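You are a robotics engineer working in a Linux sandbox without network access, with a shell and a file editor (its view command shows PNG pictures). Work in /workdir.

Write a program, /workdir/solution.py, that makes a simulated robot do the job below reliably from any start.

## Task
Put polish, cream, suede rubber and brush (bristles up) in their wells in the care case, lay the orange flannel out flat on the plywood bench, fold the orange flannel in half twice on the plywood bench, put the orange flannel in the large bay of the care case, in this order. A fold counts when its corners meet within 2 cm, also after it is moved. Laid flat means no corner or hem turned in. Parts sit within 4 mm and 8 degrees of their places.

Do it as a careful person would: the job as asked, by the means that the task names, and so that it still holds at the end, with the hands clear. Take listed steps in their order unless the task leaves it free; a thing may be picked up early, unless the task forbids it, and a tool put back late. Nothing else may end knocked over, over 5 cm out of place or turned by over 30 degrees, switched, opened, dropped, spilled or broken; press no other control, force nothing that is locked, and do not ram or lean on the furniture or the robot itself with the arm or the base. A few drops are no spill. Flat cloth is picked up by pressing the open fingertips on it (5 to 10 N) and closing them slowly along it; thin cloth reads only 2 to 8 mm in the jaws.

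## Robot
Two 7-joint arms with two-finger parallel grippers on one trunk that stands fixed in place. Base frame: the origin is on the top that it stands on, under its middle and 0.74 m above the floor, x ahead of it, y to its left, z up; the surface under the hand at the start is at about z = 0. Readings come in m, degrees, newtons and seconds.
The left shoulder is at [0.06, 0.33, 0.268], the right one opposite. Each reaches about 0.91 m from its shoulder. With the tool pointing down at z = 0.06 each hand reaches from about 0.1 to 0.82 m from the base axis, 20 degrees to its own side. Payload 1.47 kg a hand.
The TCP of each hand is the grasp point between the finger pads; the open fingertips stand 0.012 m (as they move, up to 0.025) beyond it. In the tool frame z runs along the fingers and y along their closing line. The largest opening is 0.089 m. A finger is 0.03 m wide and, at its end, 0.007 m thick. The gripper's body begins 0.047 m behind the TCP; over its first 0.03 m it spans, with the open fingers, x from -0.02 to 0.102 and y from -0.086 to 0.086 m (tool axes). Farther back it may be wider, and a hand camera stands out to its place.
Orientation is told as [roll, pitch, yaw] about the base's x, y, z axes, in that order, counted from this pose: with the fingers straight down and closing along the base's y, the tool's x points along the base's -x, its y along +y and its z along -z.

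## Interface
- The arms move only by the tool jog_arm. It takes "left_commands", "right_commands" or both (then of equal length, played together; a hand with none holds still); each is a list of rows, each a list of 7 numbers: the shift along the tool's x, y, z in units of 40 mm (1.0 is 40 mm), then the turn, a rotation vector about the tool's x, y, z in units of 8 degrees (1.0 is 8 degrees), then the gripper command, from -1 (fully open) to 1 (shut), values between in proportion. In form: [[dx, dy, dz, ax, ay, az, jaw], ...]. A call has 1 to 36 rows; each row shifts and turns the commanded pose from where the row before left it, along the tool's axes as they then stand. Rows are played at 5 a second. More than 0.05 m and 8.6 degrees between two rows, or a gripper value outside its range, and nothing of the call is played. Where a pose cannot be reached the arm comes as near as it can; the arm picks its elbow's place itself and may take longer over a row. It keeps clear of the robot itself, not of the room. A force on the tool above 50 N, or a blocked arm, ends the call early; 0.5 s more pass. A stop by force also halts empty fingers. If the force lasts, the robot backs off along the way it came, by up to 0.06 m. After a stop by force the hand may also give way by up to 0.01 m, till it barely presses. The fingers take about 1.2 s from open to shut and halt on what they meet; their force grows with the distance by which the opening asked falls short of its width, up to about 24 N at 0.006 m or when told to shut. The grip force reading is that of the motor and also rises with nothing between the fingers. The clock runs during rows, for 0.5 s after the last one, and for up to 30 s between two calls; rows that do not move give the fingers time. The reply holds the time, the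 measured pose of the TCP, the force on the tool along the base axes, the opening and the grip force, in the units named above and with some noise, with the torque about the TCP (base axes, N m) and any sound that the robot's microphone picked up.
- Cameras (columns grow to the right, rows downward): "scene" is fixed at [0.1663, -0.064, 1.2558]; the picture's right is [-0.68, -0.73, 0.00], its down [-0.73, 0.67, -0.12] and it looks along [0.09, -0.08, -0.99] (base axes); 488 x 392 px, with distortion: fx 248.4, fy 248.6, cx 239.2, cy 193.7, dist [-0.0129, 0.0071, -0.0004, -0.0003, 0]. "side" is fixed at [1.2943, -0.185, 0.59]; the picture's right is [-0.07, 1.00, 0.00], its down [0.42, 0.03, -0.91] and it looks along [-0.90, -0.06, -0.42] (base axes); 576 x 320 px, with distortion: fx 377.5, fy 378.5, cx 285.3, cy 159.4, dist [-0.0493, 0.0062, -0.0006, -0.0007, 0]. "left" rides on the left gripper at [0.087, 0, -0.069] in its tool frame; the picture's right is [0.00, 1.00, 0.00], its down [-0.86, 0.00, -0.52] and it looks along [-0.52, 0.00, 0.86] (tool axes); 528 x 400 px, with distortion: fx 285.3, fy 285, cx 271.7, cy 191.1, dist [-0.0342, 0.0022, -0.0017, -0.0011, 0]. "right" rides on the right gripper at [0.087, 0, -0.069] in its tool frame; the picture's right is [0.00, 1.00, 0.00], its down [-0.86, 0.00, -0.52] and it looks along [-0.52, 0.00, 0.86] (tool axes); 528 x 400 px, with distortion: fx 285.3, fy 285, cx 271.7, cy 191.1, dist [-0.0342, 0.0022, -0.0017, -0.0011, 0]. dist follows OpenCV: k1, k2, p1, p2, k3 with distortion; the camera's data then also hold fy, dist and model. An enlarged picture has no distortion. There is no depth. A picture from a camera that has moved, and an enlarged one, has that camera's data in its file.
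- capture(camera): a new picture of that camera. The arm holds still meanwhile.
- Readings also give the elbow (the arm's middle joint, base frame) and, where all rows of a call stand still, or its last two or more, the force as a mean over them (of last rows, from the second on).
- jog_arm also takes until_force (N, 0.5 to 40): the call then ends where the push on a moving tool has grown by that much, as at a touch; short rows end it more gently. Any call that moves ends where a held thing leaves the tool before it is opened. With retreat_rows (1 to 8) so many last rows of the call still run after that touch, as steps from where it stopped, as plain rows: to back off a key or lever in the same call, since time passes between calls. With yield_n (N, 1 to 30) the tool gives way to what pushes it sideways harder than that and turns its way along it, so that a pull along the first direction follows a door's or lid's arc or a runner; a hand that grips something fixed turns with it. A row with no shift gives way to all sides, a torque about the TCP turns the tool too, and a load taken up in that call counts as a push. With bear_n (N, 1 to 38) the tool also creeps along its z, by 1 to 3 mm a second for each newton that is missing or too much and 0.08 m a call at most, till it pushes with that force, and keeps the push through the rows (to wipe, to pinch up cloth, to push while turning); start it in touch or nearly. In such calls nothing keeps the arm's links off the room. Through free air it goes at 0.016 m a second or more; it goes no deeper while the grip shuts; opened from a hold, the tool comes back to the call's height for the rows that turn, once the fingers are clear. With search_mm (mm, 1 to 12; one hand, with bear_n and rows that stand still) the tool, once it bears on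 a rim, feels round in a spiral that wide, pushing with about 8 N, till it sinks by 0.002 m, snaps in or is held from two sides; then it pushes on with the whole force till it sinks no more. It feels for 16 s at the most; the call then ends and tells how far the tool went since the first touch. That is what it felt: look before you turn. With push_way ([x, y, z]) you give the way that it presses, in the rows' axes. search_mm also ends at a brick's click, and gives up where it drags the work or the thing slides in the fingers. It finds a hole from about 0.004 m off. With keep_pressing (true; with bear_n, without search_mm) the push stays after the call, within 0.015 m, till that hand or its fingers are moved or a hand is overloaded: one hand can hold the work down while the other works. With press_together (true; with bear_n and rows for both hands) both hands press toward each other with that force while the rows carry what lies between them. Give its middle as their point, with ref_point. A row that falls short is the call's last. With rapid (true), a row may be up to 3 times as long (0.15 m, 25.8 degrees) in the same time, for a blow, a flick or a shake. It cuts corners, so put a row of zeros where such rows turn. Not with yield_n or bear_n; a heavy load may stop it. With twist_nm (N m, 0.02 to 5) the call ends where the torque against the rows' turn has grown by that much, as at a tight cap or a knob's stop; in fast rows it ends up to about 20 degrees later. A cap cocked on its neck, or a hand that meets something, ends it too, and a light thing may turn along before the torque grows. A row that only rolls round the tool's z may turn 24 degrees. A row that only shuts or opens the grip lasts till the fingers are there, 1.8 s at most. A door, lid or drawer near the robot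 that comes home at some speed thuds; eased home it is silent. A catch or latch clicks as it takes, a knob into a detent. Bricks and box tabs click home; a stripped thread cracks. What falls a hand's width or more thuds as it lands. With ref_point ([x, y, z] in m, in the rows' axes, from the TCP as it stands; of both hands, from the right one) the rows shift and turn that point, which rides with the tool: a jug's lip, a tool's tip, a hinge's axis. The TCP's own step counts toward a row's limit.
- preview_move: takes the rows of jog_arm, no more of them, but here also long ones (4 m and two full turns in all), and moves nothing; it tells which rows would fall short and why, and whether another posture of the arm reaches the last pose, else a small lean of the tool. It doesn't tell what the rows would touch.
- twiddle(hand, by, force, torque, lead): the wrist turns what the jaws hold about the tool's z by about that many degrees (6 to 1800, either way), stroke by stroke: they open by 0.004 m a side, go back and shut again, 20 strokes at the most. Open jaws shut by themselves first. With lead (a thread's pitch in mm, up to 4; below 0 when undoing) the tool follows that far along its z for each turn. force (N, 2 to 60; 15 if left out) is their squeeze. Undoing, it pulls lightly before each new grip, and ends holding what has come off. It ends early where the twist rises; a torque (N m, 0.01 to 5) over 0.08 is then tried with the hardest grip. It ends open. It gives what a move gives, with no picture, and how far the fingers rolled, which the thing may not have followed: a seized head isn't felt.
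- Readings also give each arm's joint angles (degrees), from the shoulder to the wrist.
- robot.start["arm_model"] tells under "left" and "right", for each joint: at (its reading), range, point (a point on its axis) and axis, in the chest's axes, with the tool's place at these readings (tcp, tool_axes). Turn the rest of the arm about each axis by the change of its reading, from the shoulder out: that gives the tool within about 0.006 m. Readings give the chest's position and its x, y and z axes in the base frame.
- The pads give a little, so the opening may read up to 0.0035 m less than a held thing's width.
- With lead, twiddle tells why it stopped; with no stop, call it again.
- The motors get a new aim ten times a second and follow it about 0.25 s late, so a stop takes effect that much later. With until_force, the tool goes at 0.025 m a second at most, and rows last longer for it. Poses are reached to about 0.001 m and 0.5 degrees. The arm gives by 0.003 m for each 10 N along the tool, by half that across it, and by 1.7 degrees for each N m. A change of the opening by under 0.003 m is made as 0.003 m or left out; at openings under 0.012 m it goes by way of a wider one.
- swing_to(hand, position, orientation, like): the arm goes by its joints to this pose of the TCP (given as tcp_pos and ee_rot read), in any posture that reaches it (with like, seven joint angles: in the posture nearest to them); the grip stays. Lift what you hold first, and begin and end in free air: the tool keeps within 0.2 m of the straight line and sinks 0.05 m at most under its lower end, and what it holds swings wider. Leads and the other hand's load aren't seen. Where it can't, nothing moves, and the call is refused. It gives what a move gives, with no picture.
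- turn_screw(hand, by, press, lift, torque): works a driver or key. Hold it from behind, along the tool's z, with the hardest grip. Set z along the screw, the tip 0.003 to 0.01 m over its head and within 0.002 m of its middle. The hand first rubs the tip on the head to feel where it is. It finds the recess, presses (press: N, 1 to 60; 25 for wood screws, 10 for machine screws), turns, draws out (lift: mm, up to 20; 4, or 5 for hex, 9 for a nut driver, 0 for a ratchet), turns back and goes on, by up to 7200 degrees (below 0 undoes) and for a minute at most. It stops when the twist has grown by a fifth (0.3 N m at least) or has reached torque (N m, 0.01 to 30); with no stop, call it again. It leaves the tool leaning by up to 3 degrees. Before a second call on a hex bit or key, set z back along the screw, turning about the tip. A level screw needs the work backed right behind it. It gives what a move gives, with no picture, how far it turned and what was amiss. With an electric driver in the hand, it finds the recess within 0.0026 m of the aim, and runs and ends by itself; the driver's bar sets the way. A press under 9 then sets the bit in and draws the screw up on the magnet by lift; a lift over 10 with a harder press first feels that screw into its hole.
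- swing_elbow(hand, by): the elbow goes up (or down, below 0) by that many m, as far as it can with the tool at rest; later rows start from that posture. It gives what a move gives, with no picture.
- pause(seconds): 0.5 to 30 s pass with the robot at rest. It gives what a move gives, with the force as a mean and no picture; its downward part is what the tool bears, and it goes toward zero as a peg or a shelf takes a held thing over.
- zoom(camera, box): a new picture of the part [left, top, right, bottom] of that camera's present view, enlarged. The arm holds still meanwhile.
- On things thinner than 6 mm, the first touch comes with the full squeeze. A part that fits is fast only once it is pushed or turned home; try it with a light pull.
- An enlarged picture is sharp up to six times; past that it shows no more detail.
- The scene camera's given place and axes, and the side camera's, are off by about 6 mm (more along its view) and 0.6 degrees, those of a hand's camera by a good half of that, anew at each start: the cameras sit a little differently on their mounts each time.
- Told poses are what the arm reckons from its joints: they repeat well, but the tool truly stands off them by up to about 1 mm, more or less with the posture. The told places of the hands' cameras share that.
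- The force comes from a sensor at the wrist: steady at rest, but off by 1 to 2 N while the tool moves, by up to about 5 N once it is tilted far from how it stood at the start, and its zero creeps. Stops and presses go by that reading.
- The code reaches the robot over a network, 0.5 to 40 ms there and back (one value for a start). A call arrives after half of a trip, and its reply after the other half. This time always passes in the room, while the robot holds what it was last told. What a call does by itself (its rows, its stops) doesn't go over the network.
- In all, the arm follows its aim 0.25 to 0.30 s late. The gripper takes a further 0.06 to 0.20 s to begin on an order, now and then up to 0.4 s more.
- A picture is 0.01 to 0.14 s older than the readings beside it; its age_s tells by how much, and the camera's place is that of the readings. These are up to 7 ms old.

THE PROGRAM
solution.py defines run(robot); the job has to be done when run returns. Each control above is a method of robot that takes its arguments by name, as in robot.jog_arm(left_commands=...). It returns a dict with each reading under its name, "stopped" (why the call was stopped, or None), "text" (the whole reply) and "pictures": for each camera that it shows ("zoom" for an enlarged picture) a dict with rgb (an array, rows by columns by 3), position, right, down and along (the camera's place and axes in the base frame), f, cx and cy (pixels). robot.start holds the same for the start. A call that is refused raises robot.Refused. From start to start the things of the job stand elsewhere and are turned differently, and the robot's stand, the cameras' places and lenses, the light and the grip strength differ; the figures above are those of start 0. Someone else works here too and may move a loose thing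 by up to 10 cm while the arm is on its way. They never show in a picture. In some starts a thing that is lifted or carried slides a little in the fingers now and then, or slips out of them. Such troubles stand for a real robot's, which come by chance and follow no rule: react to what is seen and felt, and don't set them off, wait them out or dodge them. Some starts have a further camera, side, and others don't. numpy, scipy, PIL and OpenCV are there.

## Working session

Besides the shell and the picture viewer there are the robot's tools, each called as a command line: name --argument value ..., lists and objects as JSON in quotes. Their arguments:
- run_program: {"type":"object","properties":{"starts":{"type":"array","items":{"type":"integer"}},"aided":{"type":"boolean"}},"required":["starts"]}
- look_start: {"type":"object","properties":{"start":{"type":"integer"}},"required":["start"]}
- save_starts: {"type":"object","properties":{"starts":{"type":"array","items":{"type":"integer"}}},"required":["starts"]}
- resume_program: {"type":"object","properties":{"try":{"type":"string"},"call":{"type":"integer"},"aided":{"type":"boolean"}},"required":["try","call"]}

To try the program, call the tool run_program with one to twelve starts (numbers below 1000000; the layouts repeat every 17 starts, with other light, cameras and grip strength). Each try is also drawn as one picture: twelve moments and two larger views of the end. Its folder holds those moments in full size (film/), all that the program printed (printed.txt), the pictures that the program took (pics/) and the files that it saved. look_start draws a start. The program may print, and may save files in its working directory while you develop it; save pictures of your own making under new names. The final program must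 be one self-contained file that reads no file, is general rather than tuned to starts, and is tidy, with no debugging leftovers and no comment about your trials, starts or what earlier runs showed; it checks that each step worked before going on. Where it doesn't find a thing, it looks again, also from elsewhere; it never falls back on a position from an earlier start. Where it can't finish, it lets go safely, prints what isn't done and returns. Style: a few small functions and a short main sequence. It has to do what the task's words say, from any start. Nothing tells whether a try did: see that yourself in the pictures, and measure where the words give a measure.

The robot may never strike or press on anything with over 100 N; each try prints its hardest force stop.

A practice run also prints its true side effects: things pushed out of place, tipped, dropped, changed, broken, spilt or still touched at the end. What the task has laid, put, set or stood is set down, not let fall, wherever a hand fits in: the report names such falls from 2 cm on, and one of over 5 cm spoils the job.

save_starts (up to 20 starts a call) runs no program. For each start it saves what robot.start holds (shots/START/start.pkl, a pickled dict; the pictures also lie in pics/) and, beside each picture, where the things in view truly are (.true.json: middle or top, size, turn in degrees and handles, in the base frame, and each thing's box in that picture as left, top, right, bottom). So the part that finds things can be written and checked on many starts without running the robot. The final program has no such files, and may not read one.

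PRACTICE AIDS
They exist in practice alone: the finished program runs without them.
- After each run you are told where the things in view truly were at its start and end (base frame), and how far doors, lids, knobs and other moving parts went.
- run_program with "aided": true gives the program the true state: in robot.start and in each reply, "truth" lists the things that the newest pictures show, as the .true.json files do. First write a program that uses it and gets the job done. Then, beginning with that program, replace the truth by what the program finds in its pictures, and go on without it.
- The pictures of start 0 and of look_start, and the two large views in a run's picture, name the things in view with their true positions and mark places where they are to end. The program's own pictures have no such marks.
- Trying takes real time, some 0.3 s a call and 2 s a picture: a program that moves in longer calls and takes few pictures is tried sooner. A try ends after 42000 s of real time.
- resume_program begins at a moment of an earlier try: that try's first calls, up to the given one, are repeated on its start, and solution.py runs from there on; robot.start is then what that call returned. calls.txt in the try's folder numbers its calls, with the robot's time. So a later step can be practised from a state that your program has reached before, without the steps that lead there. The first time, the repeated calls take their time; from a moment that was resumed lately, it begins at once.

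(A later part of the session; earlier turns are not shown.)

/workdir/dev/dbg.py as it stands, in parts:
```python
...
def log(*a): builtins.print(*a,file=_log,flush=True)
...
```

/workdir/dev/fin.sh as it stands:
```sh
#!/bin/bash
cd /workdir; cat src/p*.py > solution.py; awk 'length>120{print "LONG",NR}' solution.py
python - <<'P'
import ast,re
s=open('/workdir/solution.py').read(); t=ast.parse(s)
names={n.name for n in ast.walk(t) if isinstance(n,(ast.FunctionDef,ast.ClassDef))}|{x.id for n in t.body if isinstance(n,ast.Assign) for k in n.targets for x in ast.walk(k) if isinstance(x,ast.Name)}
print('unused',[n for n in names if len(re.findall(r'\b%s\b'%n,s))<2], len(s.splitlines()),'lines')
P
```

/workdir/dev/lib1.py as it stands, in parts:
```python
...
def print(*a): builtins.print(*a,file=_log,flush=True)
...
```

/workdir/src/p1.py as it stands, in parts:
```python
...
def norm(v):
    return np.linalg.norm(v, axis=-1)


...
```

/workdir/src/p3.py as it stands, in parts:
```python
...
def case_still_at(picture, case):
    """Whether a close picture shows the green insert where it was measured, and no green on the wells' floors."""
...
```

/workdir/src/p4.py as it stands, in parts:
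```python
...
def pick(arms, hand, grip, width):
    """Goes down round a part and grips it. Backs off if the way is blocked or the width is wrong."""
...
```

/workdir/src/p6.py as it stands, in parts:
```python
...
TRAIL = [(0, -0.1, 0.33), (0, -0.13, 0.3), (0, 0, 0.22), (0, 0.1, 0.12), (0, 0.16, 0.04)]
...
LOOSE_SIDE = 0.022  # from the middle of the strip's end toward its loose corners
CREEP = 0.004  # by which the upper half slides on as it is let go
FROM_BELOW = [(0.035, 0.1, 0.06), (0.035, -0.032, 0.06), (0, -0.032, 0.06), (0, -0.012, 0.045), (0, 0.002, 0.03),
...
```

run_program --starts '[211,220,221,222,223,224,225,228]' --aided true

```text
start 211: the program ran to its end; ended at 858 s after 516 calls; force stops 0; side effects: none; picture: runs/100_start211/film.png
truly, at the start (base frame, m): red polish tin middle [0.272, -0.365, 0.025], turned 90.0 degrees; blue cream jar middle [0.171, -0.126, 0.02], turned -86.0 degrees; shoe brush middle [0.272, -0.245, 0.028], turned 90.0 degrees; grey suede rubber middle [0.237, 0.026, 0.012], turned 2.0 degrees; orange flannel middle [0.413, 0.148, 0.016], its own corners [[0.505, 0.155, 0.012], [0.412, 0.21, 0.001], [0.284, 0.132, 0.005], [0.447, 0.062, 0.001]], 31% lying open; plywood bench top [0.202, -0.26, 0.0], turned 90.0 degrees; large bay of the care case top [0.442, -0.282, 0.017], turned 90.0 degrees; wooden care case middle [0.442, -0.21, 0.027], turned 90.0 degrees; care kit board middle [0.387, -0.21, 0.006], turned 90.0 degrees
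truly, at the end (base frame, m): red polish tin middle [0.502, -0.142, 0.03], turned 102.0 degrees; blue cream jar middle [0.503, -0.076, 0.038], turned -82.0 degrees; shoe brush middle [0.435, -0.11, 0.033], turned 90.0 degrees; grey suede rubber middle [0.373, -0.11, 0.029], turned 90.0 degrees; orange flannel middle [0.448, -0.284, 0.021], its own corners [[0.519, -0.214, 0.02], [0.516, -0.213, 0.023], [0.517, -0.215, 0.024], [0.518, -0.215, 0.019]], 24% lying open; plywood bench top [0.202, -0.26, 0.0], turned 90.0 degrees; large bay of the care case top [0.442, -0.283, 0.017], turned 90.0 degrees; near heel margin middle [0.216, 0.623, 0.186], turned to 77.1 degrees (shut 0.0, open 80.0); near waist margin middle [0.22, 0.676, 0.186], turned to 75.9 degrees (shut 0.0, open 80.0); far heel margin middle [0.158, 0.623, 0.186], turned to 74.5 degrees (shut 0.0, open 80.0); near ball margin middle [0.226, 0.729, 0.187], turned to 77.9 degrees (shut 0.0, open 80.0); far waist margin middle [0.154, 0.676, 0.186], turned to 74.1 degrees (shut 0.0, open 80.0); far ball margin middle [0.15, 0.729, 0.186], turned to 76.6 degrees (shut 0.0, open 80.0)
truly, parts that move: near heel margin turns from 0 (shut) to 80 (open) degrees: 77.1 at the start, 77.1 to 77.1 on the way, 77.1 at the end; near waist margin turns from 0 (shut) to 80 (open) degrees: 75.9 at the start, 75.9 to 75.9 on the way, 75.9 at the end; far heel margin turns from 0 (shut) to 80 (open) degrees: 74.5 at the start, 74.5 to 74.5 on the way, 74.5 at the end; near ball margin turns from 0 (shut) to 80 (open) degrees: 77.9 at the start, 77.9 to 77.9 on the way, 77.9 at the end; far waist margin turns from 0 (shut) to 80 (open) degrees: 74.1 at the start, 74.1 to 74.1 on the way, 74.1 at the end; far ball margin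 turns from 0 (shut) to 80 (open) degrees: 76.6 at the start, 76.6 to 76.6 on the way, 76.6 at the end

start 220: the program ran to its end; ended at 659 s after 414 calls; force stops 0; side effects: none; picture: runs/100_start220/film.png
truly, at the start (base frame, m): red polish tin middle [0.272, -0.315, 0.025], turned 90.0 degrees; blue cream jar middle [0.192, -0.046, 0.021], turned 63.0 degrees; shoe brush middle [0.214, -0.169, 0.028], turned 13.0 degrees; grey suede rubber middle [0.33, 0.073, 0.012], turned 91.0 degrees; orange flannel middle [0.306, 0.239, 0.021], its own corners [[0.382, 0.26, 0.001], [0.273, 0.29, 0.002], [0.244, 0.266, 0.025], [0.394, 0.145, 0.003]], 23% lying open; plywood bench top [0.202, -0.21, 0.0], turned 90.0 degrees; large bay of the care case top [0.442, -0.232, 0.017], turned 90.0 degrees; wooden care case middle [0.442, -0.16, 0.027], turned 90.0 degrees; care kit board middle [0.387, -0.16, 0.006], turned 90.0 degrees
truly, at the end (base frame, m): red polish tin middle [0.501, -0.092, 0.03], turned 77.0 degrees; blue cream jar middle [0.501, -0.027, 0.038], turned 66.0 degrees; shoe brush middle [0.435, -0.061, 0.033], turned 90.0 degrees; grey suede rubber middle [0.373, -0.06, 0.029], turned 90.0 degrees; orange flannel middle [0.446, -0.231, 0.021], its own corners [[0.52, -0.165, 0.018], [0.518, -0.167, 0.025], [0.52, -0.161, 0.021], [0.519, -0.169, 0.02]], 26% lying open; plywood bench top [0.202, -0.21, 0.0], turned 90.0 degrees; large bay of the care case top [0.442, -0.233, 0.017], turned 90.0 degrees; near heel margin middle [0.216, 0.673, 0.186], turned to 77.1 degrees (shut 0.0, open 80.0); far heel margin middle [0.158, 0.673, 0.186], turned to 74.5 degrees (shut 0.0, open 80.0)
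truly, parts that move: near heel margin turns from 0 (shut) to 80 (open) degrees: 77.1 at the start, 77.1 to 77.1 on the way, 77.1 at the end; far heel margin turns from 0 (shut) to 80 (open) degrees: 74.5 at the start, 74.5 to 74.5 on the way, 74.5 at the end

start 221: the program ran to its end; ended at 862 s after 477 calls; force stops 0; side effects: none; picture: runs/100_start221/film.png
truly, at the start (base frame, m): red polish tin middle [0.272, -0.315, 0.025], turned 90.0 degrees; blue cream jar middle [0.285, 0.074, 0.02], turned -176.0 degrees; shoe brush middle [0.247, -0.17, 0.028], turned 169.0 degrees; grey suede rubber middle [0.292, -0.058, 0.024], turned -130.0 degrees; orange flannel middle [0.347, 0.228, 0.019], its own corners [[0.432, 0.246, 0.001], [0.34, 0.307, 0.001], [0.243, 0.209, 0.011], [0.421, 0.149, 0.005]], 28% lying open; plywood bench top [0.202, -0.21, 0.0], turned 90.0 degrees; large bay of the care case top [0.442, -0.233, 0.017], turned 90.0 degrees; wooden care case middle [0.442, -0.16, 0.027], turned 90.0 degrees; care kit board middle [0.387, -0.16, 0.006], turned 90.0 degrees
truly, at the end (base frame, m): red polish tin middle [0.5, -0.096, 0.03], turned 103.0 degrees; blue cream jar middle [0.502, -0.029, 0.038], turned 168.0 degrees; shoe brush middle [0.434, -0.061, 0.033], turned 90.0 degrees; grey suede rubber middle [0.371, -0.062, 0.029], turned -90.0 degrees; orange flannel middle [0.44, -0.236, 0.021], its own corners [[0.51, -0.166, 0.025], [0.511, -0.165, 0.021], [0.512, -0.168, 0.019], [0.514, -0.172, 0.018]], 26% lying open; plywood bench top [0.202, -0.21, 0.0], turned 90.0 degrees; large bay of the care case top [0.44, -0.235, 0.017], turned 90.0 degrees

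start 222: the program ran to its end; ended at 1167 s after 691 calls; force stops 0; side effects: none; picture: runs/100_start222/film.png
truly, at the start (base frame, m): red polish tin middle [0.222, -0.365, 0.025], turned 90.0 degrees; blue cream jar middle [0.134, -0.107, 0.021], turned 119.0 degrees; shoe brush middle [0.153, -0.213, 0.026], turned 161.0 degrees; grey suede rubber middle [0.153, 0.005, 0.012], turned 36.0 degrees; orange flannel middle [0.257, 0.154, 0.018], its own corners [[0.348, 0.184, 0.013], [0.241, 0.222, 0.001], [0.165, 0.089, 0.001], [0.339, 0.09, 0.002]], 26% lying open; plywood bench top [0.152, -0.26, 0.0], turned 90.0 degrees; large bay of the care case top [0.392, -0.282, 0.017], turned 90.0 degrees; wooden care case middle [0.392, -0.21, 0.027], turned 90.0 degrees; care kit board middle [0.337, -0.21, 0.006], turned 90.0 degrees
truly, at the end (base frame, m): red polish tin middle [0.453, -0.142, 0.03], turned 121.0 degrees; blue cream jar middle [0.453, -0.076, 0.038], turned 154.0 degrees; shoe brush middle [0.384, -0.111, 0.033], turned 90.0 degrees; grey suede rubber middle [0.323, -0.111, 0.029], turned 90.0 degrees; orange flannel middle [0.395, -0.282, 0.021], its own corners [[0.467, -0.214, 0.021], [0.468, -0.217, 0.018], [0.461, -0.214, 0.024], [0.463, -0.212, 0.022]], 27% lying open; plywood bench top [0.152, -0.26, 0.0], turned 90.0 degrees; large bay of the care case top [0.392, -0.283, 0.017], turned 90.0 degrees; near heel margin middle [0.166, 0.623, 0.186], turned to 77.1 degrees (shut 0.0, open 80.0); near waist margin middle [0.17, 0.676, 0.186], turned to 75.9 degrees (shut 0.0, open 80.0); far heel margin middle [0.108, 0.623, 0.186], turned to 74.5 degrees (shut 0.0, open 80.0); far waist margin middle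 [0.104, 0.676, 0.186], turned to 74.1 degrees (shut 0.0, open 80.0); far ball margin middle [0.1, 0.729, 0.186], turned to 76.6 degrees (shut 0.0, open 80.0)
truly, parts that move: near heel margin turns from 0 (shut) to 80 (open) degrees: 77.1 at the start, 77.1 to 77.1 on the way, 77.1 at the end; near waist margin turns from 0 (shut) to 80 (open) degrees: 75.9 at the start, 75.9 to 75.9 on the way, 75.9 at the end; far heel margin turns from 0 (shut) to 80 (open) degrees: 74.5 at the start, 74.5 to 74.5 on the way, 74.5 at the end; far waist margin turns from 0 (shut) to 80 (open) degrees: 74.1 at the start, 74.1 to 74.1 on the way, 74.1 at the end; far ball margin turns from 0 (shut) to 80 (open) degrees: 76.6 at the start, 76.6 to 76.6 on the way, 76.6 at the end

start 223: the program ran to its end; ended at 880 s after 503 calls; force stops 0; side effects: none; picture: runs/100_start223/film.png
truly, at the start (base frame, m): red polish tin middle [0.222, -0.315, 0.025], turned 90.0 degrees; blue cream jar middle [0.214, 0.078, 0.021], turned -174.0 degrees; shoe brush middle [0.222, -0.195, 0.028], turned 90.0 degrees; grey suede rubber middle [0.129, -0.071, 0.012], turned 142.0 degrees; orange flannel middle [0.283, 0.155, 0.016], its own corners [[0.351, 0.185, 0.001], [0.253, 0.227, 0.002], [0.185, 0.129, 0.01], [0.363, 0.089, 0.006]], 30% lying open; plywood bench top [0.152, -0.21, 0.0], turned 90.0 degrees; large bay of the care case top [0.392, -0.233, 0.017], turned 90.0 degrees; wooden care case middle [0.392, -0.16, 0.027], turned 90.0 degrees; care kit board middle [0.337, -0.16, 0.006], turned 90.0 degrees
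truly, at the end (base frame, m): red polish tin middle [0.452, -0.093, 0.03], turned 114.0 degrees; blue cream jar middle [0.453, -0.027, 0.038], turned -171.0 degrees; shoe brush middle [0.384, -0.061, 0.033], turned 91.0 degrees; grey suede rubber middle [0.323, -0.06, 0.029], turned 90.0 degrees; orange flannel middle [0.392, -0.231, 0.021], its own corners [[0.466, -0.166, 0.024], [0.462, -0.162, 0.018], [0.463, -0.163, 0.02], [0.467, -0.164, 0.022]], 27% lying open; plywood bench top [0.152, -0.21, 0.0], turned 90.0 degrees; large bay of the care case top [0.392, -0.233, 0.017], turned 90.0 degrees

start 224: the program ran to its end; ended at 838 s after 479 calls; force stops 0; side effects: none; picture: runs/100_start224/film.png
truly, at the start (base frame, m): red polish tin middle [0.222, -0.315, 0.025], turned 90.0 degrees; blue cream jar middle [0.247, 0.051, 0.021], turned 90.0 degrees; shoe brush middle [0.222, -0.195, 0.028], turned 90.0 degrees; grey suede rubber middle [0.209, -0.022, 0.024], turned -93.0 degrees; orange flannel middle [0.318, 0.18, 0.018], its own corners [[0.406, 0.188, 0.001], [0.308, 0.244, 0.002], [0.21, 0.181, 0.002], [0.386, 0.085, 0.002]], 28% lying open; plywood bench top [0.152, -0.21, 0.0], turned 90.0 degrees; large bay of the care case top [0.392, -0.232, 0.017], turned 90.0 degrees; wooden care case middle [0.392, -0.16, 0.027], turned 90.0 degrees; care kit board middle [0.337, -0.16, 0.006], turned 90.0 degrees
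truly, at the end (base frame, m): red polish tin middle [0.453, -0.092, 0.03], turned 120.0 degrees; blue cream jar middle [0.453, -0.027, 0.038], turned 96.0 degrees; shoe brush middle [0.385, -0.061, 0.033], turned 90.0 degrees; grey suede rubber middle [0.322, -0.06, 0.029], turned -90.0 degrees; orange flannel middle [0.393, -0.23, 0.021], its own corners [[0.465, -0.163, 0.021], [0.468, -0.162, 0.019], [0.466, -0.159, 0.018], [0.464, -0.17, 0.026]], 27% lying open; plywood bench top [0.152, -0.21, 0.0], turned 90.0 degrees; large bay of the care case top [0.392, -0.233, 0.017], turned 90.0 degrees; near heel margin middle [0.166, 0.673, 0.186], turned to 77.1 degrees (shut 0.0, open 80.0); near waist margin middle [0.17, 0.726, 0.186], turned to 75.9 degrees (shut 0.0, open 80.0); far heel margin middle [0.108, 0.673, 0.186], turned to 74.5 degrees (shut 0.0, open 80.0)
truly, parts that move: near heel margin turns from 0 (shut) to 80 (open) degrees: 77.1 at the start, 77.1 to 77.1 on the way, 77.1 at the end; near waist margin turns from 0 (shut) to 80 (open) degrees: 75.9 at the start, 75.9 to 75.9 on the way, 75.9 at the end; far heel margin turns from 0 (shut) to 80 (open) degrees: 74.5 at the start, 74.5 to 74.5 on the way, 74.5 at the end

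start 225: the program ran to its end; ended at 848 s after 479 calls; force stops 0; side effects: none; picture: runs/100_start225/film.png
truly, at the start (base frame, m): red polish tin middle [0.222, -0.315, 0.025], turned 90.0 degrees; blue cream jar middle [0.148, 0.053, 0.021], turned -117.0 degrees; shoe brush middle [0.222, -0.195, 0.028], turned 90.0 degrees; grey suede rubber middle [0.155, -0.044, 0.021], turned 163.0 degrees; orange flannel middle [0.32, 0.152, 0.016], its own corners [[0.392, 0.196, 0.001], [0.285, 0.228, 0.002], [0.223, 0.127, 0.023], [0.443, 0.113, 0.003]], 33% lying open; plywood bench top [0.152, -0.21, 0.0], turned 90.0 degrees; large bay of the care case top [0.392, -0.232, 0.017], turned 90.0 degrees; wooden care case middle [0.392, -0.16, 0.027], turned 90.0 degrees; care kit board middle [0.337, -0.16, 0.006], turned 90.0 degrees
truly, at the end (base frame, m): red polish tin middle [0.453, -0.093, 0.03], turned 110.0 degrees; blue cream jar middle [0.452, -0.027, 0.038], turned -119.0 degrees; shoe brush middle [0.384, -0.06, 0.033], turned 90.0 degrees; grey suede rubber middle [0.321, -0.06, 0.029], turned -90.0 degrees; orange flannel middle [0.395, -0.231, 0.021], its own corners [[0.464, -0.157, 0.018], [0.466, -0.173, 0.027], [0.467, -0.164, 0.024], [0.466, -0.161, 0.021]], 27% lying open; plywood bench top [0.152, -0.21, 0.0], turned 90.0 degrees; large bay of the care case top [0.392, -0.233, 0.017], turned 90.0 degrees; near heel margin middle [0.166, 0.673, 0.186], turned to 77.1 degrees (shut 0.0, open 80.0); far heel margin middle [0.108, 0.673, 0.186], turned to 74.5 degrees (shut 0.0, open 80.0); far waist margin middle [0.104, 0.726, 0.186], turned to 74.1 degrees (shut 0.0, open 80.0)
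truly, parts that move: near heel margin turns from 0 (shut) to 80 (open) degrees: 77.1 at the start, 77.1 to 77.1 on the way, 77.1 at the end; near waist margin turns from 0 (shut) to 80 (open) degrees: 75.9 at the start, 75.9 to 75.9 on the way, 75.9 at the end; far heel margin turns from 0 (shut) to 80 (open) degrees: 74.5 at the start, 74.5 to 74.5 on the way, 74.5 at the end; far waist margin turns from 0 (shut) to 80 (open) degrees: 74.1 at the start, 74.1 to 74.1 on the way, 74.1 at the end

start 228: the program ran to its end; ended at 889 s after 537 calls; force stops 0; side effects: none; picture: runs/100_start228/film.png
truly, at the start (base frame, m): red polish tin middle [0.272, -0.365, 0.025], turned 90.0 degrees; blue cream jar middle [0.171, -0.126, 0.02], turned -86.0 degrees; shoe brush middle [0.272, -0.245, 0.028], turned 90.0 degrees; grey suede rubber middle [0.237, 0.026, 0.012], turned 2.0 degrees; orange flannel middle [0.413, 0.148, 0.016], its own corners [[0.505, 0.155, 0.012], [0.412, 0.21, 0.001], [0.284, 0.132, 0.005], [0.447, 0.062, 0.001]], 31% lying open; plywood bench top [0.202, -0.26, 0.0], turned 90.0 degrees; large bay of the care case top [0.442, -0.282, 0.017], turned 90.0 degrees; wooden care case middle [0.442, -0.21, 0.027], turned 90.0 degrees; care kit board middle [0.387, -0.21, 0.006], turned 90.0 degrees
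truly, at the end (base frame, m): red polish tin middle [0.499, -0.15, 0.03], turned 93.0 degrees; blue cream jar middle [0.499, -0.084, 0.038], turned -77.0 degrees; shoe brush middle [0.429, -0.119, 0.033], turned 90.0 degrees; grey suede rubber middle [0.367, -0.118, 0.029], turned 91.0 degrees; orange flannel middle [0.444, -0.292, 0.021], its own corners [[0.51, -0.217, 0.022], [0.508, -0.225, 0.026], [0.511, -0.217, 0.018], [0.511, -0.219, 0.02]], 26% lying open; plywood bench top [0.202, -0.26, 0.0], turned 90.0 degrees; large bay of the care case top [0.438, -0.291, 0.017], turned 90.0 degrees
```

```bash
cd /workdir && dev/fin.sh; cp -r src bak/src_100; cat > dev/sum.sh <<'P'
#!/bin/bash
for d in /workdir/runs/$1_start*; do echo "== ${d##*start}"; grep -E "STOP|MISHAP|SHORT|TIGHT|REFUSED|feel|case_still_at.*False|PRESS|TRAIL|END|pick.*False" $d/log.txt | cut -c1-170; grep -E "^#.*\[[012]\] " $d/log.txt | awk '{k=$0; sub(/.* s[0-9]+ /,"",k); c=substr(k,1,3); if(c!=p) print "   ",substr($0,1,125); p=c}'; done
P
chmod +x dev/sum.sh; dev/sum.sh 100; grep -v "^#\|measure_part" runs/100_start228/log.txt | head -40 | cut -c1-150
```

```text
unused ['__init__', 'run'] 1601 lines
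== 211
END t858 open 0.24 G 5 [[1, -1, 20], [0, 2, 23], [-1, 0, 24], [0, -1, 19]]
    #6 f t646 [301, 299] dent 7 r4/2 s102 [0] open 0.98 g [292, 295] z [1, 1, 1, 2]
    #7 f t695 [303, 152] dent 7 r3/2 s52 [1] open 0.52 top-low [[-3, -6, 1], [-3, -2, 1]]
    #9 f t746 [154, 152] dent 6 r7/2 s26 [2] open 0.27 G 7 [[1, 2, 3], [-2, -1, 5], [-2, -1, 6], [3, -1, 1]]
== 220
END t659 open 0.26 G 8 [[1, 0, 18], [-2, 0, 25], [4, 3, 21], [-3, -2, 20]]
    #4 f t450 [301, 296] dent 7 r5/4 s101 [0] open 1.00 g [292, 294] z [1, 1, 2, 2]
    #5 f t496 [301, 153] dent 8 r3/2 s51 [1] open 0.53 top-low [[-2, 3, 1], [-2, 6, 4]]
    #7 f t546 [154, 152] dent 6 r13/2 s26 [2] open 0.27 G 13 [[3, 0, 1], [-3, -1, 5], [-7, 1, 3], [7, 0, 3]]
== 221
  feel [ 0.6 -0.2 -8.2] 
END t862 open 0.26 G 10 [[0, 2, 25], [1, 2, 21], [0, 0, 19], [-1, -5, 18]]
    #7 f t654 [302, 299] dent 7 r5/4 s101 [0] open 0.99 g [294, 295] z [1, 3, 1, 2]
    #8 f t704 [303, 150] dent 4 r4/2 s52 [1] open 0.50 top-low [[-1, -6, 5], [1, -6, 1]]
    #10 f t756 [153, 153] dent 5 r6/1 s26 [2] open 0.27 G 12 [[-3, -2, 7], [-3, -1, 4], [1, 1, 2], [6, 2, 1]]
== 222
pick t=173 (False, 0.056)
  STOP t 279.9 stopped in row 9 (left hand): the held thing left the tool; the commanded pose is now the measured o jog_arm {} [[71.8, 27.3, -7.0, 104.4, 25.3, 42.3, -119
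  STOP t 327.1 stopped in row 5 (right hand): the held thing left the tool; the commanded pose is now the measured  jog_arm {} [[-21.8, -14.4, -0.5, 133.3, -0.2, 61.3, -2
  REFUSED t 349.3 swing_to right [ 0.12 -0.2   0.14] it found no way there; nothing moved
  STOP t 370.8 stopped in row 5 (right hand): the held thing left the tool; the commanded pose is now the measured  jog_arm {} [[-20.9, -14.6, -1.4, 133.4, -0.4, 61.2, -2
  STOP t 415.8 stopped in row 5 (left hand): the held thing left the tool; the commanded pose is now the measured o jog_arm {} [[70.9, 20.0, -1.0, 117.1, 30.4, 31.0, 65.6
  STOP t 463.6 stopped in row 7 (left hand): the held thing left the tool; the commanded pose is now the measured o jog_arm {} [[64.5, 24.0, 1.9, 107.7, 18.9, 45.6, 28.2]
  MISHAP t803 flatten:1433><genexpr>:1433>spread:1743>spread:1392>hang_up:1293>pinch:1730>pinch:1207 [0.0336, 0.0672]
END t1167 open 0.27 G 10 [[2, -1, 21], [0, -4, 18], [-2, 3, 24], [0, 3, 22]]
    #8 f t954 [301, 297] dent 10 r5/3 s101 [0] open 1.00 g [290, 291] z [6, 2, 1, 3]
    #9 f t1005 [302, 152] dent 9 r3/3 s52 [1] open 0.52 top-low [[-4, -6, 5], [-2, -4, 5]]
    #11 f t1057 [152, 152] dent 7 r6/1 s26 [2] open 0.27 G 11 [[1, 2, 4], [5, 2, 1], [-3, -3, 7], [-3, 0, 5]]
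== 223
END t880 open 0.27 G 8 [[-1, -3, 24], [-1, 3, 18], [-1, 2, 20], [2, -2, 22]]
    #7 f t670 [300, 297] dent 5 r4/3 s101 [0] open 1.00 g [293, 294] z [1, 1, 1, 1]
    #8 f t721 [298, 151] dent 6 r3/2 s51 [1] open 0.52 top-low [[-3, -3, 0], [-4, 0, 1]]
    #10 f t773 [153, 150] dent 5 r8/3 s26 [2] open 0.26 G 9 [[0, 1, 7], [0, -4, 1], [1, -1, 3], [-1, 4, 5]]
== 224
  TIGHT t 310.4 spread spread -8 at 4/11 [-2, 9] [[17, -27, 0, 177, 1, 47, 151], [74, 25, 0, 119, 0, 36, 163]] [-27.7, 14.0]
  STOP t 344.3 stopped in row 3 (left hand): the held thing left the tool; the commanded pose is now the measured o jog_arm {} [[19.3, 5.8, -2.6, 144.6, 0.4, 29.6, 39.2],
  MISHAP t344 flatten:1433><genexpr>:1433>spread:1743>spread:1392>hang_up:1293>pinch:1730>pinch:1203>go:1164 [0.0, 0.002]
END t838 open 0.27 G 14 [[0, 1, 21], [3, -1, 19], [3, 3, 18], [-6, -3, 26]]
    #8 f t626 [300, 297] dent 5 r3/3 s101 [0] open 0.99 g [294, 295] z [2, 1, 1, 2]
    #9 f t683 [301, 151] dent 6 r2/2 s51 [1] open 0.49 top-low [[-1, 3, 2], [-5, 4, 3]]
    #11 f t735 [153, 149] dent 5 r13/1 s26 [2] open 0.26 G 14 [[-2, 0, 4], [-1, 2, 2], [-3, -2, 1], [5, 0, 12]]
== 225
  TIGHT t 342.5 spread spread -13 at 28/28 [15, 25] [[10, -23, 0, 168, 0, 42, 100], [65, 27, 0, 110, 0, 44, 155]] [-23.1, 26.7]
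  TIGHT t 348.6 spread spread -6 at 3/11 [0, 10] [[14, -26, 0, 176, 0, 46, 104], [73, 26, 0, 117, 0, 37, 163]] [-26.2, 14.5]
END t848 open 0.27 G 18 [[4, 6, 18], [-6, -7, 27], [1, -1, 24], [2, 2, 21]]
    #7 f t636 [301, 299] dent 7 r4/3 s102 [0] open 1.00 g [291, 294] z [1, 2, 1, 4]
    #8 f t687 [303, 153] dent 6 r3/2 s52 [1] open 0.52 top-low [[-3, 6, 1], [-5, 6, 4]]
    #10 f t738 [154, 150] dent 5 r14/2 s26 [2] open 0.27 G 15 [[-4, -3, 1], [6, 0, 11], [-2, 2, 6], [0, 1, 3]]
== 228
pick t=308 (False, 0.0496)
  feel [-5.4 -7.9 -7.8] 
END t889 open 0.26 G 12 [[2, 2, 22], [-5, -2, 26], [2, 1, 18], [1, 0, 20]]
    #6 f t678 [300, 299] dent 12 r10/3 s101 [0] open 1.00 g [291, 294] z [4, 1, 1, 1]
    #7 f t729 [304, 151] dent 7 r7/2 s51 [1] open 0.50 top-low [[-4, 6, 4], [-1, 6, 1]]
    #9 f t779 [153, 152] dent 6 r10/2 s26 [2] open 0.27 G 9 [[-4, 0, 5], [3, -3, 9], [0, 0, 1], [2, 2, 2]]
approach t=125 left [0.27, -0.37, 0.05, 259.5, -13.77, 2.55] [263. -14.   2.] of 20
still_there t=125 True
pick t=130 (True, 0.0528)
case_still_at t=134 (np.True_, np.True_)
  release at [ 0.5024 -0.1434  0.0563] [0.1 0.7 1.4] 0.0528
approach t=164 right [0.18, -0.12, 0.04, -175.34, -2.03, 24.92] [-71. -24.  -8.] of 4
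still_there t=164 True
pick t=170 (True, 0.0392)
  release at [ 0.4302 -0.2645  0.0587] [ 0.2 -0.2 -0.2] 0.0392
approach t=199 right [0.44, -0.29, 0.05, -73.51, 52.73, 15.61] [-88. -38.  -1.] of 18
still_there t=199 True
pick t=204 (True, 0.0396)
  release at [ 0.4333 -0.2603  0.0551] [ 0.1 -0.2  0.1] 0.0392
approach t=234 right [0.43, -0.28, 0.07, -90.95, -0.0, -0.0] [-90.   0.  -0.] of 20
still_there t=234 True
pick t=239 (True, 0.0392)
case_still_at t=242 (np.True_, np.True_)
  release at [ 0.5031 -0.076   0.0653] [ 0.2 -0.2  0.6] 0.0392
approach t=264 right [0.24, 0.03, 0.04, -87.94, 0.0, -0.0] [ 0.  0. -0.] of 20
still_there t=264 True
pick t=270 (True, 0.0488)
case_still_at t=273 (np.True_, np.True_)
  release at [ 0.3717 -0.1097  0.0535] [-0.4 -0.7  0.6] 0.0488
approach t=299 left [0.28, -0.24, 0.05, 89.71, 0.09, 18.0] [90.  0.  0.] of 20
still_there t=299 True
  release at [ 0.2785 -0.2451  0.0482] [0.3 0.2 0.4] 0.0
pick t=308 (False, 0.0496)
  no outline brush 1
  no outline brush 2
approach t=352 left [0.29, -0.16, 0.05, 89.3, -0.0, 0.0] [90.  0. -0.] of 20
still_there t=352 True
pick t=357 (True, 0.034)
case_still_at t=360 (np.True_, np.True_)
  feel [-5.4 -7.9 -7.8] 
  release at [ 0.4291 -0.1184  0.0526] [ 0.  -3.3  5. ] 0.034
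site [ 0.439 -0.119 -0.046] edge err out/along [8.9 7.3] front err 5.7 cast {'left': array([0.0273, 0.0106, 0.    ]), 'right': array([-0.0377, -0.0251
   pinch F8-F1 l=5.9 r=2.4 [8.0, 2.8]
   sp 140>164
   pinch b3-c0< l=1.6 r=1.5 [2.8, 2.8]
   sp 133>145
```

```bash
cd /workdir && python - <<'P'
import re,glob,numpy as np,itertools
np.set_printoptions(precision=1,suppress=True,linewidth=200)
Q=[];E=[];S=[];H=[];F=[]
for d in sorted(glob.glob('runs/099_*')+glob.glob('runs/100_*')):
    t=open(d+'/log.txt').read(); G=[np.array(eval(m)) for m in re.findall(r' G \d+ (\[\[.*\]\])',t)]
    o=np.argsort(G[0][:,2]+G[-1][:,2]+G[-3][:,2]); Q.append(G[0][o]);S.append(G[-3][o]);E.append(G[-1][o]); H.append(eval(re.findall(r'top-low (\[\[.*\]\])',t)[0]) )
    z=np.array(eval(re.findall(r'\[0\] open.* z (\[.*\])',t)[-1]))[o]
    print(d[5:],'flat z',z,'Q',(Q[-1][3]-Q[-1][0]),'edge',(S[-1][3]-S[-1][0]),'end',(E[-1][3]-E[-1][0]))
for n,A in (('Q',Q),('edge',S),('end',E)):
    A=np.array(A); print(n,'mean',A.mean(0).round(1).tolist(),'\n   std',A.std(0).round(1).tolist())
E=np.array(E,float)
g=lambda E:np.array([max(np.linalg.norm(a-b) for a,b in itertools.combinations(e,2)) for e in E])
for dx,dy in ((0,0),(2,0),(3,0),(4,0),(2,2),(3,1),(3,3),(2,-2)):
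    X=E.copy(); X[:,2:,:2]+=[dx,dy]; print(dx,dy,g(X).mean().round(1),np.sort(g(X))[-4:])
P
```

```text
099_start120 flat z [1 1 1 1] Q [4 2 6] edge [ 0 -7  7] end [-7 -7  7]
099_start209 flat z [1 1 1 1] Q [-7 -1  6] edge [5 4 9] end [-2  3  6]
099_start210 flat z [2 2 1 2] Q [ 5 -3  7] edge [-6 -4 10] end [-11  -5   9]
099_start211 flat z [1 1 1 1] Q [ 3 -1  5] edge [-3 -3  9] end [-7 -4  6]
099_start212 flat z [1 5 1 1] Q [7 0 8] edge [-5 -6  9] end [-9 -6  6]
099_start213 flat z [1 2 1 1] Q [-8  2  5] edge [7 3 6] end [2 2 6]
099_start214 flat z [ 1  1 12  2] Q [ 3 -4 18] edge [-3  0 20] end [-7 -2 12]
099_start215 flat z [3 1 2 1] Q [-7 -2  4] edge [ 5  4 10] end [-2  1  7]
099_start216 flat z [1 1 1 1] Q [-13  -1   6] edge [ 8 10  6] end [2 8 5]
099_start217 flat z [1 1 1 2] Q [-1 -2  8] edge [1 3 9] end [-3  0  7]
099_start218 flat z [1 1 2 1] Q [ 4 -1  5] edge [-3 -2  8] end [-5 -2  5]
099_start219 flat z [ 1 10  2  1] Q [ 7  3 10] edge [-1 -6 12] end [-8 -5  6]
100_start211 flat z [2 1 1 1] Q [-5  0  5] edge [5 2 7] end [-1  1  5]
100_start220 flat z [1 2 2 1] Q [-6 -1  4] edge [2 3 6] end [-3  0  7]
100_start221 flat z [2 1 3 1] Q [-9 -4  6] edge [6 9 9] end [1 7 7]
100_start222 flat z [2 6 3 1] Q [-8 -5  6] edge [ 3  8 10] end [-2  7  6]
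100_start223 flat z [1 1 1 1] Q [0 5 6] edge [ 6 -4  8] end [ 0 -6  6]
100_start224 flat z [1 1 2 2] Q [ 8  2 11] edge [-5 -8 14] end [-9 -6  8]
100_start225 flat z [1 4 1 2] Q [10  3 10] edge [ -4 -11  11] end [-10 -13   9]
100_start228 flat z [1 1 4 1] Q [ 3 -3  8] edge [-2 -1 10] end [-7 -3  8]
Q mean [[0.8, -0.8, 1.1], [1.4, 1.6, 3.0], [-2.5, 0.4, 4.8], [0.4, -1.3, 8.3]] 
   std [[3.4, 1.8, 0.4], [1.9, 1.5, 1.6], [2.2, 1.9, 1.6], [3.3, 1.2, 3.2]]
edge mean [[-1.5, 0.5, -3.4], [-0.0, -1.8, -1.1], [2.2, 1.1, 2.2], [-0.7, 0.2, 6.1]] 
   std [[2.3, 3.1, 2.1], [1.4, 2.0, 2.3], [1.7, 2.3, 1.8], [2.2, 2.8, 3.5]]
end mean [[1.4, 0.5, 18.3], [1.0, -0.7, 20.2], [0.6, 1.4, 22.4], [-3.0, -1.0, 25.2]] 
   std [[1.9, 2.8, 0.8], [1.5, 1.6, 1.3], [1.7, 2.0, 1.2], [2.3, 2.5, 1.6]]
0 0 10.3 [13.5 14.  15.1 18.7]
2 0 9.9 [12.2 13.2 13.7 17.7]
3 0 9.9 [11.7 12.8 13.  17.3]
4 0 9.9 [12.1 12.4 12.5 16.9]
2 2 10.0 [12.1 13.  13.1 16.3]
3 1 9.9 [12.  12.7 12.7 16.6]
3 3 10.1 [12.8 12.8 13.4 15.2]
2 -2 10.2 [13.3 13.6 14.5 19.2]
```

```bash
cd /workdir && sed -i 's/^CREEP = 0.004/CREEP = 0.002/' src/p6.py && dev/fin.sh && cp -r src bak/src_101 && grep -n "open(\|pickle\|truth\|log(" solution.py | grep -v "np.log"; grep -n "print(" solution.py
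```

```text
unused ['run', '__init__'] 1601 lines
358:    """Per pixel: log(red/green), log(green/blue) and log(green), less the camera's colour cast."""
1600:        print(f"Not finished: {reason}. The later steps are not done either.")
```

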